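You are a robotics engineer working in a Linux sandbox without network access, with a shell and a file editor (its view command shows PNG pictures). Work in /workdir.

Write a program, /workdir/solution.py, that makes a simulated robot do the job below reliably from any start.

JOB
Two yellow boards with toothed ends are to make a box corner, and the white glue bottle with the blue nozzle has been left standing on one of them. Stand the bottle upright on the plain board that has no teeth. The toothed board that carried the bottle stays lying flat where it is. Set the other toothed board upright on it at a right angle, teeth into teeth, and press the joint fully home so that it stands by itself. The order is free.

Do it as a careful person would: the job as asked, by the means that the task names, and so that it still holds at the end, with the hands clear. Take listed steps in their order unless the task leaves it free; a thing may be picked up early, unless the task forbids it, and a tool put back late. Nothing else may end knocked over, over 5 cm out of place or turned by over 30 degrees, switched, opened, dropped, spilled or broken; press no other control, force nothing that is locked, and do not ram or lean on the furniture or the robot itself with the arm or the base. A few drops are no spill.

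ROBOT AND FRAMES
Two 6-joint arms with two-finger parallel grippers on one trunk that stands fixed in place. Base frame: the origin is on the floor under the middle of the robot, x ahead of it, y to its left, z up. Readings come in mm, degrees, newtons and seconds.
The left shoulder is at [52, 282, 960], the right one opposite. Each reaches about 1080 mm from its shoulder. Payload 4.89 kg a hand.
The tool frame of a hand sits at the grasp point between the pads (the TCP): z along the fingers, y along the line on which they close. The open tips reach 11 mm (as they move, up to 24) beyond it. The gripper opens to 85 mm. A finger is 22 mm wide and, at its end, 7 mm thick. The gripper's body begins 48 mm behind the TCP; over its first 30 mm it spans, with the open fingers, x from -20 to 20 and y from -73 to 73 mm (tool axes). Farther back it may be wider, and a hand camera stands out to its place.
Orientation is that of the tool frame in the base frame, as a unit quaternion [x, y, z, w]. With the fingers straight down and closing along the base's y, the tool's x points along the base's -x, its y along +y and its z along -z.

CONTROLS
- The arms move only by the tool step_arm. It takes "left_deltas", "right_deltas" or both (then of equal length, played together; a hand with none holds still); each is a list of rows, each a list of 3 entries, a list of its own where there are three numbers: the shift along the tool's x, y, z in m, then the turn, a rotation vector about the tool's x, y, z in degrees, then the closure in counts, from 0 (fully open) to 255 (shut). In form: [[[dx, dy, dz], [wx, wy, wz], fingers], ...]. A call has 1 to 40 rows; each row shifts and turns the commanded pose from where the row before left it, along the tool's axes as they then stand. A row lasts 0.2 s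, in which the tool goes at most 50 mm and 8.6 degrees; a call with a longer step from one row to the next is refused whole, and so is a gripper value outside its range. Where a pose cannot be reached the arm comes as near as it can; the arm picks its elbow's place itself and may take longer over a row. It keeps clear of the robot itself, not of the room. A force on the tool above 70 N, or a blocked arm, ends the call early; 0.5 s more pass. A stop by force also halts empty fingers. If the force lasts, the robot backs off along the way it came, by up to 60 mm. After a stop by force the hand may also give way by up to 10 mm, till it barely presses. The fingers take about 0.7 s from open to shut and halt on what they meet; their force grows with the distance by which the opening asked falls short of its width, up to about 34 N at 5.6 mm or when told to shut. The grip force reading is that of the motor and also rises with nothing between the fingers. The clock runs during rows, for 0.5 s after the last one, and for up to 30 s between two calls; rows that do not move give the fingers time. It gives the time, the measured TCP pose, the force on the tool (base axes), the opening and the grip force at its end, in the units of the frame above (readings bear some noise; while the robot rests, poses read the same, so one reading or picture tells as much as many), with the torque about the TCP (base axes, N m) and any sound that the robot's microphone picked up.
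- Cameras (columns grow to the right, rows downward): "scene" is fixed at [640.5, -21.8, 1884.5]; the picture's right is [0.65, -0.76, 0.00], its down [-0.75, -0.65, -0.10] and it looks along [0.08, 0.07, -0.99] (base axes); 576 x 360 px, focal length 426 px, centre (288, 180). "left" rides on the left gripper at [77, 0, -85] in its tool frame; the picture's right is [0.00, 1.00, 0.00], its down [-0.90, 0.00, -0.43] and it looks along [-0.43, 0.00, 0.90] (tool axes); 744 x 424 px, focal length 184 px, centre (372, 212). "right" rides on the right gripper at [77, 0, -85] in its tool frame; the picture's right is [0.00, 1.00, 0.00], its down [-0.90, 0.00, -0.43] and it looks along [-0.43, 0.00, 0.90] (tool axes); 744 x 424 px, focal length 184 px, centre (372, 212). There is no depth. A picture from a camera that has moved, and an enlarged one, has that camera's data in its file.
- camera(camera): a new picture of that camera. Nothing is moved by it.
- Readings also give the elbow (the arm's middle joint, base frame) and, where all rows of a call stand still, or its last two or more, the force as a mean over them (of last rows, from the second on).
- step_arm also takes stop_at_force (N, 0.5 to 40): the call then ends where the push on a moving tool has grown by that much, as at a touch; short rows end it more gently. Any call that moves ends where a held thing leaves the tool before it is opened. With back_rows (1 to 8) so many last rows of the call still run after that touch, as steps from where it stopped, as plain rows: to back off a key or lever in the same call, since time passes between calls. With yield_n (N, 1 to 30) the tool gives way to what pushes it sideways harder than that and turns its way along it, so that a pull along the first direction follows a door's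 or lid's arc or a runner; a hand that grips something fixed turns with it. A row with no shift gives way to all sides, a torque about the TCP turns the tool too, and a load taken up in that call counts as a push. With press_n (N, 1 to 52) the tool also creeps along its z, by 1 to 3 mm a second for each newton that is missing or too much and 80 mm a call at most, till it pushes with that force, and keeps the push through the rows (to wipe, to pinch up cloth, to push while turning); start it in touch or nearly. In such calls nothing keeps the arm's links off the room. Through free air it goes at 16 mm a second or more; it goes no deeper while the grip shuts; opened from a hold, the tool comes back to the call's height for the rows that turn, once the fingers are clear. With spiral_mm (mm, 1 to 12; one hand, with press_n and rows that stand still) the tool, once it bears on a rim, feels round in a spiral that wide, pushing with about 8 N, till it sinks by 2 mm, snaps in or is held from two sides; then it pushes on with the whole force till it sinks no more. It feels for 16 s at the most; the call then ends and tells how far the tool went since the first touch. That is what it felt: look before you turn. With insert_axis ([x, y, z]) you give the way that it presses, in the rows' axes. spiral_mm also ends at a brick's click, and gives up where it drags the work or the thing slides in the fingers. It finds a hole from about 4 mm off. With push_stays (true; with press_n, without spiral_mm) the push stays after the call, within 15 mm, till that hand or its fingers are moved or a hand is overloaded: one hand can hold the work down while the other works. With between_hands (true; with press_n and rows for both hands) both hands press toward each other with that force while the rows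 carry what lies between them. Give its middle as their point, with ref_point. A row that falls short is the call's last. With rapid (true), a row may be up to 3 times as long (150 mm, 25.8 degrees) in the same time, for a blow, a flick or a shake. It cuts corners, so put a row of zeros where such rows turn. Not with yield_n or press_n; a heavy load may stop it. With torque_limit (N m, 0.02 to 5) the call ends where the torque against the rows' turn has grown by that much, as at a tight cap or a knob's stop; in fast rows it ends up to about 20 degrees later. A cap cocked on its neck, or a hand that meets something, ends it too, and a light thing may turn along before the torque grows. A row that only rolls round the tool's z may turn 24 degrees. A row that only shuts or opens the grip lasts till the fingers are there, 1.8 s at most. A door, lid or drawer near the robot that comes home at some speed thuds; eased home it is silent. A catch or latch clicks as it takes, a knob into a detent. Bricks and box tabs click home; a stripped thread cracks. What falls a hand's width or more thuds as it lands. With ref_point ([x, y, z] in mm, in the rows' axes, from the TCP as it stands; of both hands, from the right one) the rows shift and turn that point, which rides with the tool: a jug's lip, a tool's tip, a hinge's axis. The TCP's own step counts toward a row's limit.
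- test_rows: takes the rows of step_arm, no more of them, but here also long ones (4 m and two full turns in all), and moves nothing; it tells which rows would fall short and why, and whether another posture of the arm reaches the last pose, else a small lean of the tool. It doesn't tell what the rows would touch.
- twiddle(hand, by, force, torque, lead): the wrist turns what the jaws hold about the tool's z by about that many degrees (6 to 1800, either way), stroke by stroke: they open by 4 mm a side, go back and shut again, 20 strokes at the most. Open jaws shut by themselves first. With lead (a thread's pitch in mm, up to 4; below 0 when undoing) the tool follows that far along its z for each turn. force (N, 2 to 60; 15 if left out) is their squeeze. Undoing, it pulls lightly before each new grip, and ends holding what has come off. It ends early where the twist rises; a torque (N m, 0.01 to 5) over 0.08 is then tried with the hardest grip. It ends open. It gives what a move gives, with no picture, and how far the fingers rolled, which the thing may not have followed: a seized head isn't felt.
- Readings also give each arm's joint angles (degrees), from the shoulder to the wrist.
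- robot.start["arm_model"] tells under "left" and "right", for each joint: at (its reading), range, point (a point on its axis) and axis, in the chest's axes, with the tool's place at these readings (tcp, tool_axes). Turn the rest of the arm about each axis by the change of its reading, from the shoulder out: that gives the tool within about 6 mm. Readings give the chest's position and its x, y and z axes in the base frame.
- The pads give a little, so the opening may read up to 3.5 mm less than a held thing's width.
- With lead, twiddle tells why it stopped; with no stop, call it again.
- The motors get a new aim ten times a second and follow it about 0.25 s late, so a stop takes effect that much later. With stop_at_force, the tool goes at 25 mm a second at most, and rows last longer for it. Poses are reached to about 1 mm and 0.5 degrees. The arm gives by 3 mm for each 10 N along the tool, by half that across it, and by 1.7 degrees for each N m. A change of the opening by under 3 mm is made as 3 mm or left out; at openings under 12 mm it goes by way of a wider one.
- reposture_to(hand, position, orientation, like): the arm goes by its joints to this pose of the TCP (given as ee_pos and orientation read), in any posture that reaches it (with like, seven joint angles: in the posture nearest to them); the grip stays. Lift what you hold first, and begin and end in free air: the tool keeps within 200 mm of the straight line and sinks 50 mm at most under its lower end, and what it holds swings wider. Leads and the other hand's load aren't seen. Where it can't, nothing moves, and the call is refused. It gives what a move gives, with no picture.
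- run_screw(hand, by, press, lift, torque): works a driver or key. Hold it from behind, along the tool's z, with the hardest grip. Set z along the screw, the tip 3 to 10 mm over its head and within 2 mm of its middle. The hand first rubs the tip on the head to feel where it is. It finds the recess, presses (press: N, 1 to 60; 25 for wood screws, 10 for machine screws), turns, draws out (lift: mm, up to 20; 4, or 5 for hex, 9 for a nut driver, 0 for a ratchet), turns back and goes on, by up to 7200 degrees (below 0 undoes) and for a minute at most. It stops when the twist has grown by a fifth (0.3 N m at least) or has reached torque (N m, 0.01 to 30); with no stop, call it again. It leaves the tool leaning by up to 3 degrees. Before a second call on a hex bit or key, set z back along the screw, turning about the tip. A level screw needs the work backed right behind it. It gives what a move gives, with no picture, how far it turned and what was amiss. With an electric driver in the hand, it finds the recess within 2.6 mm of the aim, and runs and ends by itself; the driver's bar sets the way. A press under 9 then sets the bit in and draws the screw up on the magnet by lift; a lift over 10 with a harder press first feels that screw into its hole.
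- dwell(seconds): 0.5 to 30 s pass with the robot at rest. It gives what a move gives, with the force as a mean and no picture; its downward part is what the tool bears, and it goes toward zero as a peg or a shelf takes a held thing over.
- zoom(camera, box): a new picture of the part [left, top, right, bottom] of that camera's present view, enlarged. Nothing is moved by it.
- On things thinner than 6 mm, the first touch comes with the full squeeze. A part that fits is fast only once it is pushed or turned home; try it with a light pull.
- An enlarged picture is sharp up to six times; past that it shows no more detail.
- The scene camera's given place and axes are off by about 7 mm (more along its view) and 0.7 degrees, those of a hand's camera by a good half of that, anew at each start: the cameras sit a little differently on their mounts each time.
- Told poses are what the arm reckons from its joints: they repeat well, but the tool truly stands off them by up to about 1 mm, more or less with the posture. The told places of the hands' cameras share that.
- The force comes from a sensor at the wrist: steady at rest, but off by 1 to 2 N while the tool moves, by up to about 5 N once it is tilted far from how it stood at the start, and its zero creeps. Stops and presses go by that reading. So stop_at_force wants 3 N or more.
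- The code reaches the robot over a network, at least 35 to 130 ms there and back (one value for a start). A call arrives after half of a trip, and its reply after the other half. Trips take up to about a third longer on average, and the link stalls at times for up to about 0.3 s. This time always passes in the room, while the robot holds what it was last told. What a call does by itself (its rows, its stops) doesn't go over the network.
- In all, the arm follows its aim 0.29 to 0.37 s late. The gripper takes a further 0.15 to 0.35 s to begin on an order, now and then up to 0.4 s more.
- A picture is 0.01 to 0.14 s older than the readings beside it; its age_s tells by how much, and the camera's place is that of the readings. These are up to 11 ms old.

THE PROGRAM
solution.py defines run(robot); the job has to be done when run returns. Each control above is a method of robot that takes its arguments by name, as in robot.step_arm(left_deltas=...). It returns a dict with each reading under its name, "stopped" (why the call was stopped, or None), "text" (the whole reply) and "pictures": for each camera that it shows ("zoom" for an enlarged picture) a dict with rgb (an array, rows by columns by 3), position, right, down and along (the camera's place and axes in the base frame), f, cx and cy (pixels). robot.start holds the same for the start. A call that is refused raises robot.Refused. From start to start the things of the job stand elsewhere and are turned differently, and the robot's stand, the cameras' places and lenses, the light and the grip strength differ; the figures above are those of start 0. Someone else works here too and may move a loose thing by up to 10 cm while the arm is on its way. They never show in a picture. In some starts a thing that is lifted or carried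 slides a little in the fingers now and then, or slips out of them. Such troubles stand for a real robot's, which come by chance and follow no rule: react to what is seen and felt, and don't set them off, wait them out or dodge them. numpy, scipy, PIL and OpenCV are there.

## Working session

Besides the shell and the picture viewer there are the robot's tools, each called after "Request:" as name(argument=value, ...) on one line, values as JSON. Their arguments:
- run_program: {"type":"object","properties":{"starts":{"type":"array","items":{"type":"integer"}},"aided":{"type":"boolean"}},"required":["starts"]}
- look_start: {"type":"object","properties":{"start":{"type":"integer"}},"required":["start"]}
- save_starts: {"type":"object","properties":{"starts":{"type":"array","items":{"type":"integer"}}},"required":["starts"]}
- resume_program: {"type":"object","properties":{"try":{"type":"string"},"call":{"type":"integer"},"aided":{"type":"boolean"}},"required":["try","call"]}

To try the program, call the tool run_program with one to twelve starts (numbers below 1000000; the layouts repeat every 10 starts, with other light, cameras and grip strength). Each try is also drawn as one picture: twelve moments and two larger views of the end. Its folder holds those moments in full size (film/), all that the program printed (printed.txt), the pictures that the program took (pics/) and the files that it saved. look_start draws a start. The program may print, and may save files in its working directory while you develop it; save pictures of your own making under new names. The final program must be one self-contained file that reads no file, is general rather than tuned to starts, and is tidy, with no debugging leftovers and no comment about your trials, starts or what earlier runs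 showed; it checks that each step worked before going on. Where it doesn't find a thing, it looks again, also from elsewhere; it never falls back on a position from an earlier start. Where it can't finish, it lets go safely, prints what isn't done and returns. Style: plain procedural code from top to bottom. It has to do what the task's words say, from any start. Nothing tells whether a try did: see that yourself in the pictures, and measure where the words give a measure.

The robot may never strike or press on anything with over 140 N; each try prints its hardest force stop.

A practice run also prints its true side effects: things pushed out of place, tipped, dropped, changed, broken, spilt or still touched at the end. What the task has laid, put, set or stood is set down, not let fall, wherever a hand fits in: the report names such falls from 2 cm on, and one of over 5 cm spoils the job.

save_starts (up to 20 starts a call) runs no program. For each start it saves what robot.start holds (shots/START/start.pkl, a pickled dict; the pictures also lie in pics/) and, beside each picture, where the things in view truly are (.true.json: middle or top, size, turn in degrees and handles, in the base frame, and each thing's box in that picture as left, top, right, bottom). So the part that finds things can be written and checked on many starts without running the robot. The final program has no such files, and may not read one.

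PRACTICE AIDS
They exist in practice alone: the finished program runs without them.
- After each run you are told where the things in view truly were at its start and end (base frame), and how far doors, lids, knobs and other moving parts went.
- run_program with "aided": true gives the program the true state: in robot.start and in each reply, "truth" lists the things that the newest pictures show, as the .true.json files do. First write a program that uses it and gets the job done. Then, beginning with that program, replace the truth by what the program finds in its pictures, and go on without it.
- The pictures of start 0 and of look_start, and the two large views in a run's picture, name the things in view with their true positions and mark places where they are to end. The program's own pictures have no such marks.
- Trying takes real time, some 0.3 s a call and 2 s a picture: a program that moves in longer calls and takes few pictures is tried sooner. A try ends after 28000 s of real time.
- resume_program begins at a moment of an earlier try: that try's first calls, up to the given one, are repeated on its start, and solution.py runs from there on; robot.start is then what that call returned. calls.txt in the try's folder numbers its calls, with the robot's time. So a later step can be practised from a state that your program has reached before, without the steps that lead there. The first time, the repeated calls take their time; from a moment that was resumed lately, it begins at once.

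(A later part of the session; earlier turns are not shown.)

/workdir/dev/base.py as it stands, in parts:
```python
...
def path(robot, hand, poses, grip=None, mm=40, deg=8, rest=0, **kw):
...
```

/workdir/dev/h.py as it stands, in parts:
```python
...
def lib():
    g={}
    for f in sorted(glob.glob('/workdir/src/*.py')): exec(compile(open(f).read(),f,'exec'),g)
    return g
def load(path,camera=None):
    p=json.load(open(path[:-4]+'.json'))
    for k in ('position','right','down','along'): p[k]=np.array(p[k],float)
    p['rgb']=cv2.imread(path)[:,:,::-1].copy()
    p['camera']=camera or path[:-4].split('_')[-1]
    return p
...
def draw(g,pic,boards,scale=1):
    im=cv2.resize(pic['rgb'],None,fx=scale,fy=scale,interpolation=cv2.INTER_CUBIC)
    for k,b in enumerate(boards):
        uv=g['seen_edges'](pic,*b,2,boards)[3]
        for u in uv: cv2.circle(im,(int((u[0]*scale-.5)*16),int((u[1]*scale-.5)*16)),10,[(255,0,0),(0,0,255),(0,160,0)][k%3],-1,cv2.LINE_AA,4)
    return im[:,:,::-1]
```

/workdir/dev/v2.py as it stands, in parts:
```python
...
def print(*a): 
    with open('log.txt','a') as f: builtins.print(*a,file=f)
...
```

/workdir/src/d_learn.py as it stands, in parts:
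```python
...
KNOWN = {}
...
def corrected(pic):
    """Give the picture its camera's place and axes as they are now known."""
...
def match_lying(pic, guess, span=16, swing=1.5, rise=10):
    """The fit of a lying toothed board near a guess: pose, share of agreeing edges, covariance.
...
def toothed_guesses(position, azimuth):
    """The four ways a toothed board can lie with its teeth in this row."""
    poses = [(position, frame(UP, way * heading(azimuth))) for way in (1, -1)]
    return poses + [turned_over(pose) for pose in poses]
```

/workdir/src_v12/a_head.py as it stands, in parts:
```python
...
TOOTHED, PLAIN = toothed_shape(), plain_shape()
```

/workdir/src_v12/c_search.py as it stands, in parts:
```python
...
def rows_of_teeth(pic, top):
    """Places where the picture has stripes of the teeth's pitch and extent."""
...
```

```bash
cd /workdir && diff -r src src_v12 | grep -c '^[<>]'; grep -n "teeth_on_gaps" src/*.py; grep -h " search " runs/0[4-6]*/log.txt | awk '{print $9}' | sort -n | uniq -c | head -30; cat src/c_search.py
```

```text
64
src/d_learn.py:64:def teeth_on_gaps(pic, pose):
src/d_learn.py:82:    fits = [(pose, 0.0 if teeth_on_gaps(pic, pose) else share, scatter) for pose, share, scatter in fits]
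      1 0.25
      1 0.36
      1 0.38
      1 0.53
      1 0.62
      3 0.78
      2 0.79
      5 0.8
      5 0.81
      2 0.82
      8 0.83
     10 0.84
     18 0.85
     23 0.86
     36 0.87
     36 0.88
     29 0.89
     38 0.9
     33 0.91
     24 0.92
     11 0.93
      9 0.94
     29 0.95
     30 0.96
     28 0.97
     26 0.98
     50 0.99
     30 1.0

# ---------------------------------------------------------------- searching the bench

CELL = 2.0
SEARCH_X, SEARCH_Y = np.arange(400, 1150, CELL), np.arange(-650, 800, CELL)


def from_above(pic, height):
    """The picture laid out on a level plane (rows along y, columns along x), and where it is seen."""
    x, y = np.meshgrid(SEARCH_X, SEARCH_Y)
    uv = project(pic, np.dstack([x, y, np.full(x.shape, height)]))
    image = sample(pic['rgb'].astype(np.float32), uv)
    return image, cv2.erode(in_sight(pic, uv).astype(np.float32), np.ones((7, 7)))


def stencil_axes(azimuth, radius):
    """Distances along and across a direction, for each cell of a square stencil."""
    x, y = np.meshgrid(*[CELL * np.arange(-(radius // CELL), radius // CELL + 1)] * 2)
    c, s, _ = heading(azimuth)
    return c * x + s * y, c * y - s * x


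def spread(image, stencil):
    return cv2.filter2D(image, -1, stencil.astype(np.float32), borderType=cv2.BORDER_CONSTANT)


def peaks(scores, azimuths, height, count, apart):
    """The best places in a stack of score maps, as (score, position, azimuth); apart: along and across."""
    best, which = scores.max(0), scores.argmax(0)
    found = []
    for _ in range(count):
        row, column = np.unravel_index(best.argmax(), best.shape)
        azimuth = float(azimuths[which[row, column]])
        found.append((best[row, column], np.array([SEARCH_X[column], SEARCH_Y[row], height]), azimuth))
        cv2.ellipse(best, (int(column), int(row)), [int(a / CELL) for a in apart], azimuth, 0, 360, -1.0, -1)
    return found


def rows_of_teeth(pic, top):
    """Places where the picture has stripes of the teeth's pitch and extent."""
    image, seen = from_above(pic, top)
    grey = np.log(image.mean(2) + 20)
    ripple = (grey - cv2.GaussianBlur(grey, (0, 0), PITCH / CELL / 2.5)) * seen
    azimuths, scores = np.arange(0, 180, 6), []
    for azimuth in azimuths:
        along, across = stencil_axes(azimuth, 86)
        window = (np.abs(along) < WIDTH / 2) & (np.abs(across) < DEPTH / 2)
        window = window / window.sum()
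        phase = 2 * np.pi * along / PITCH
        wave = np.hypot(spread(ripple, window * np.cos(phase)), spread(ripple, window * np.sin(phase)))
        scores.append(wave / np.sqrt(np.abs(spread(ripple ** 2, window)) + 0.04 ** 2))
    return peaks(np.array(scores), azimuths, top - THICK / 2, 3, (190, 28))


def plain_outlines(pic, top):
    """Places where the picture has the four sides of a board's top."""
    image, seen = from_above(pic, top)
    field = edge_field(cv2.GaussianBlur(image, (0, 0), 0.7), 0.012)
    field = cv2.GaussianBlur(field * seen[..., None], (0, 0), 1.2)
    azimuths, scores = np.arange(0, 180, 3), []
    for azimuth in azimuths:
        score = 1.0
        for normal, distance, length in ((azimuth, WIDTH / 2, LENGTH), (azimuth + 90, LENGTH / 2, WIDTH)):
            across, along = stencil_axes(normal, length / 2)
            line = (np.abs(across) < CELL) & (np.abs(along) < length / 2)
            side = np.maximum(spread(field @ heading(2 * normal)[:2].astype(np.float32), line / line.sum()), 0) + 0.03
            cells = np.round(heading(normal)[1::-1] * distance / CELL).astype(int)
            score = score * np.roll(side, cells, (0, 1)) * np.roll(side, -cells, (0, 1))
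        scores.append(score ** 0.25)
    return peaks(np.array(scores), azimuths, top - THICK / 2, 7, (50, 50))
```

```bash
cd /workdir && cat > dev/t_s1.py <<'EOF'
import sys; sys.path.insert(0,'dev')
from h import *
g=lib(); globals().update({k:g[k] for k in 'UP TOOTHED corrected KNOWN match_lying toothed_guesses rows_of_teeth'.split()})
g['forget_everything']()
d='runs/068_start845610/pics/'
wide=corrected(load(d+'003_left.png')); pic=corrected(load(d+'004_zoom.png','left'))
rows=list(rows_of_teeth(wide,890)); print(rows[:4])
score,position,azimuth=rows[0]
fits=[match_lying(pic,q,20,4.5) for q in toothed_guesses(position,azimuth) if q[1][1,1]<0]
for f in fits: print(f[0][0],f[0][1][2,2],round(f[1],2))
best=max(fits,key=lambda f:f[1])[0]
for q in (best,g['turned_over'](best)):
    f=match_lying(pic,q,20,4.5); print('again',f[0][0],f[0][1][2,2],round(f[1],2))
cv2.imwrite('/tmp/m1.png',draw(g,pic,[(TOOTHED,best)],1.6))
EOF
python3 dev/t_s1.py
```

```text
[(np.float32(0.42789677), array([ 856.  , -116.  ,  880.48]), 0.0), (np.float32(0.40224496), array([660.  , -84.  , 880.48]), 0.0), (np.float32(0.23493214), array([570.  , 324.  , 880.48]), 6.0)]
[840.98 -93.96 866.42] 0.9999681123059602 0.56
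[841.31 -94.07 866.04] -0.9999759353159117 0.5
again [841.02 -93.88 866.72] 0.9999187032072316 0.55
again [843.16 -94.29 863.97] -0.9999130591142856 0.5
```

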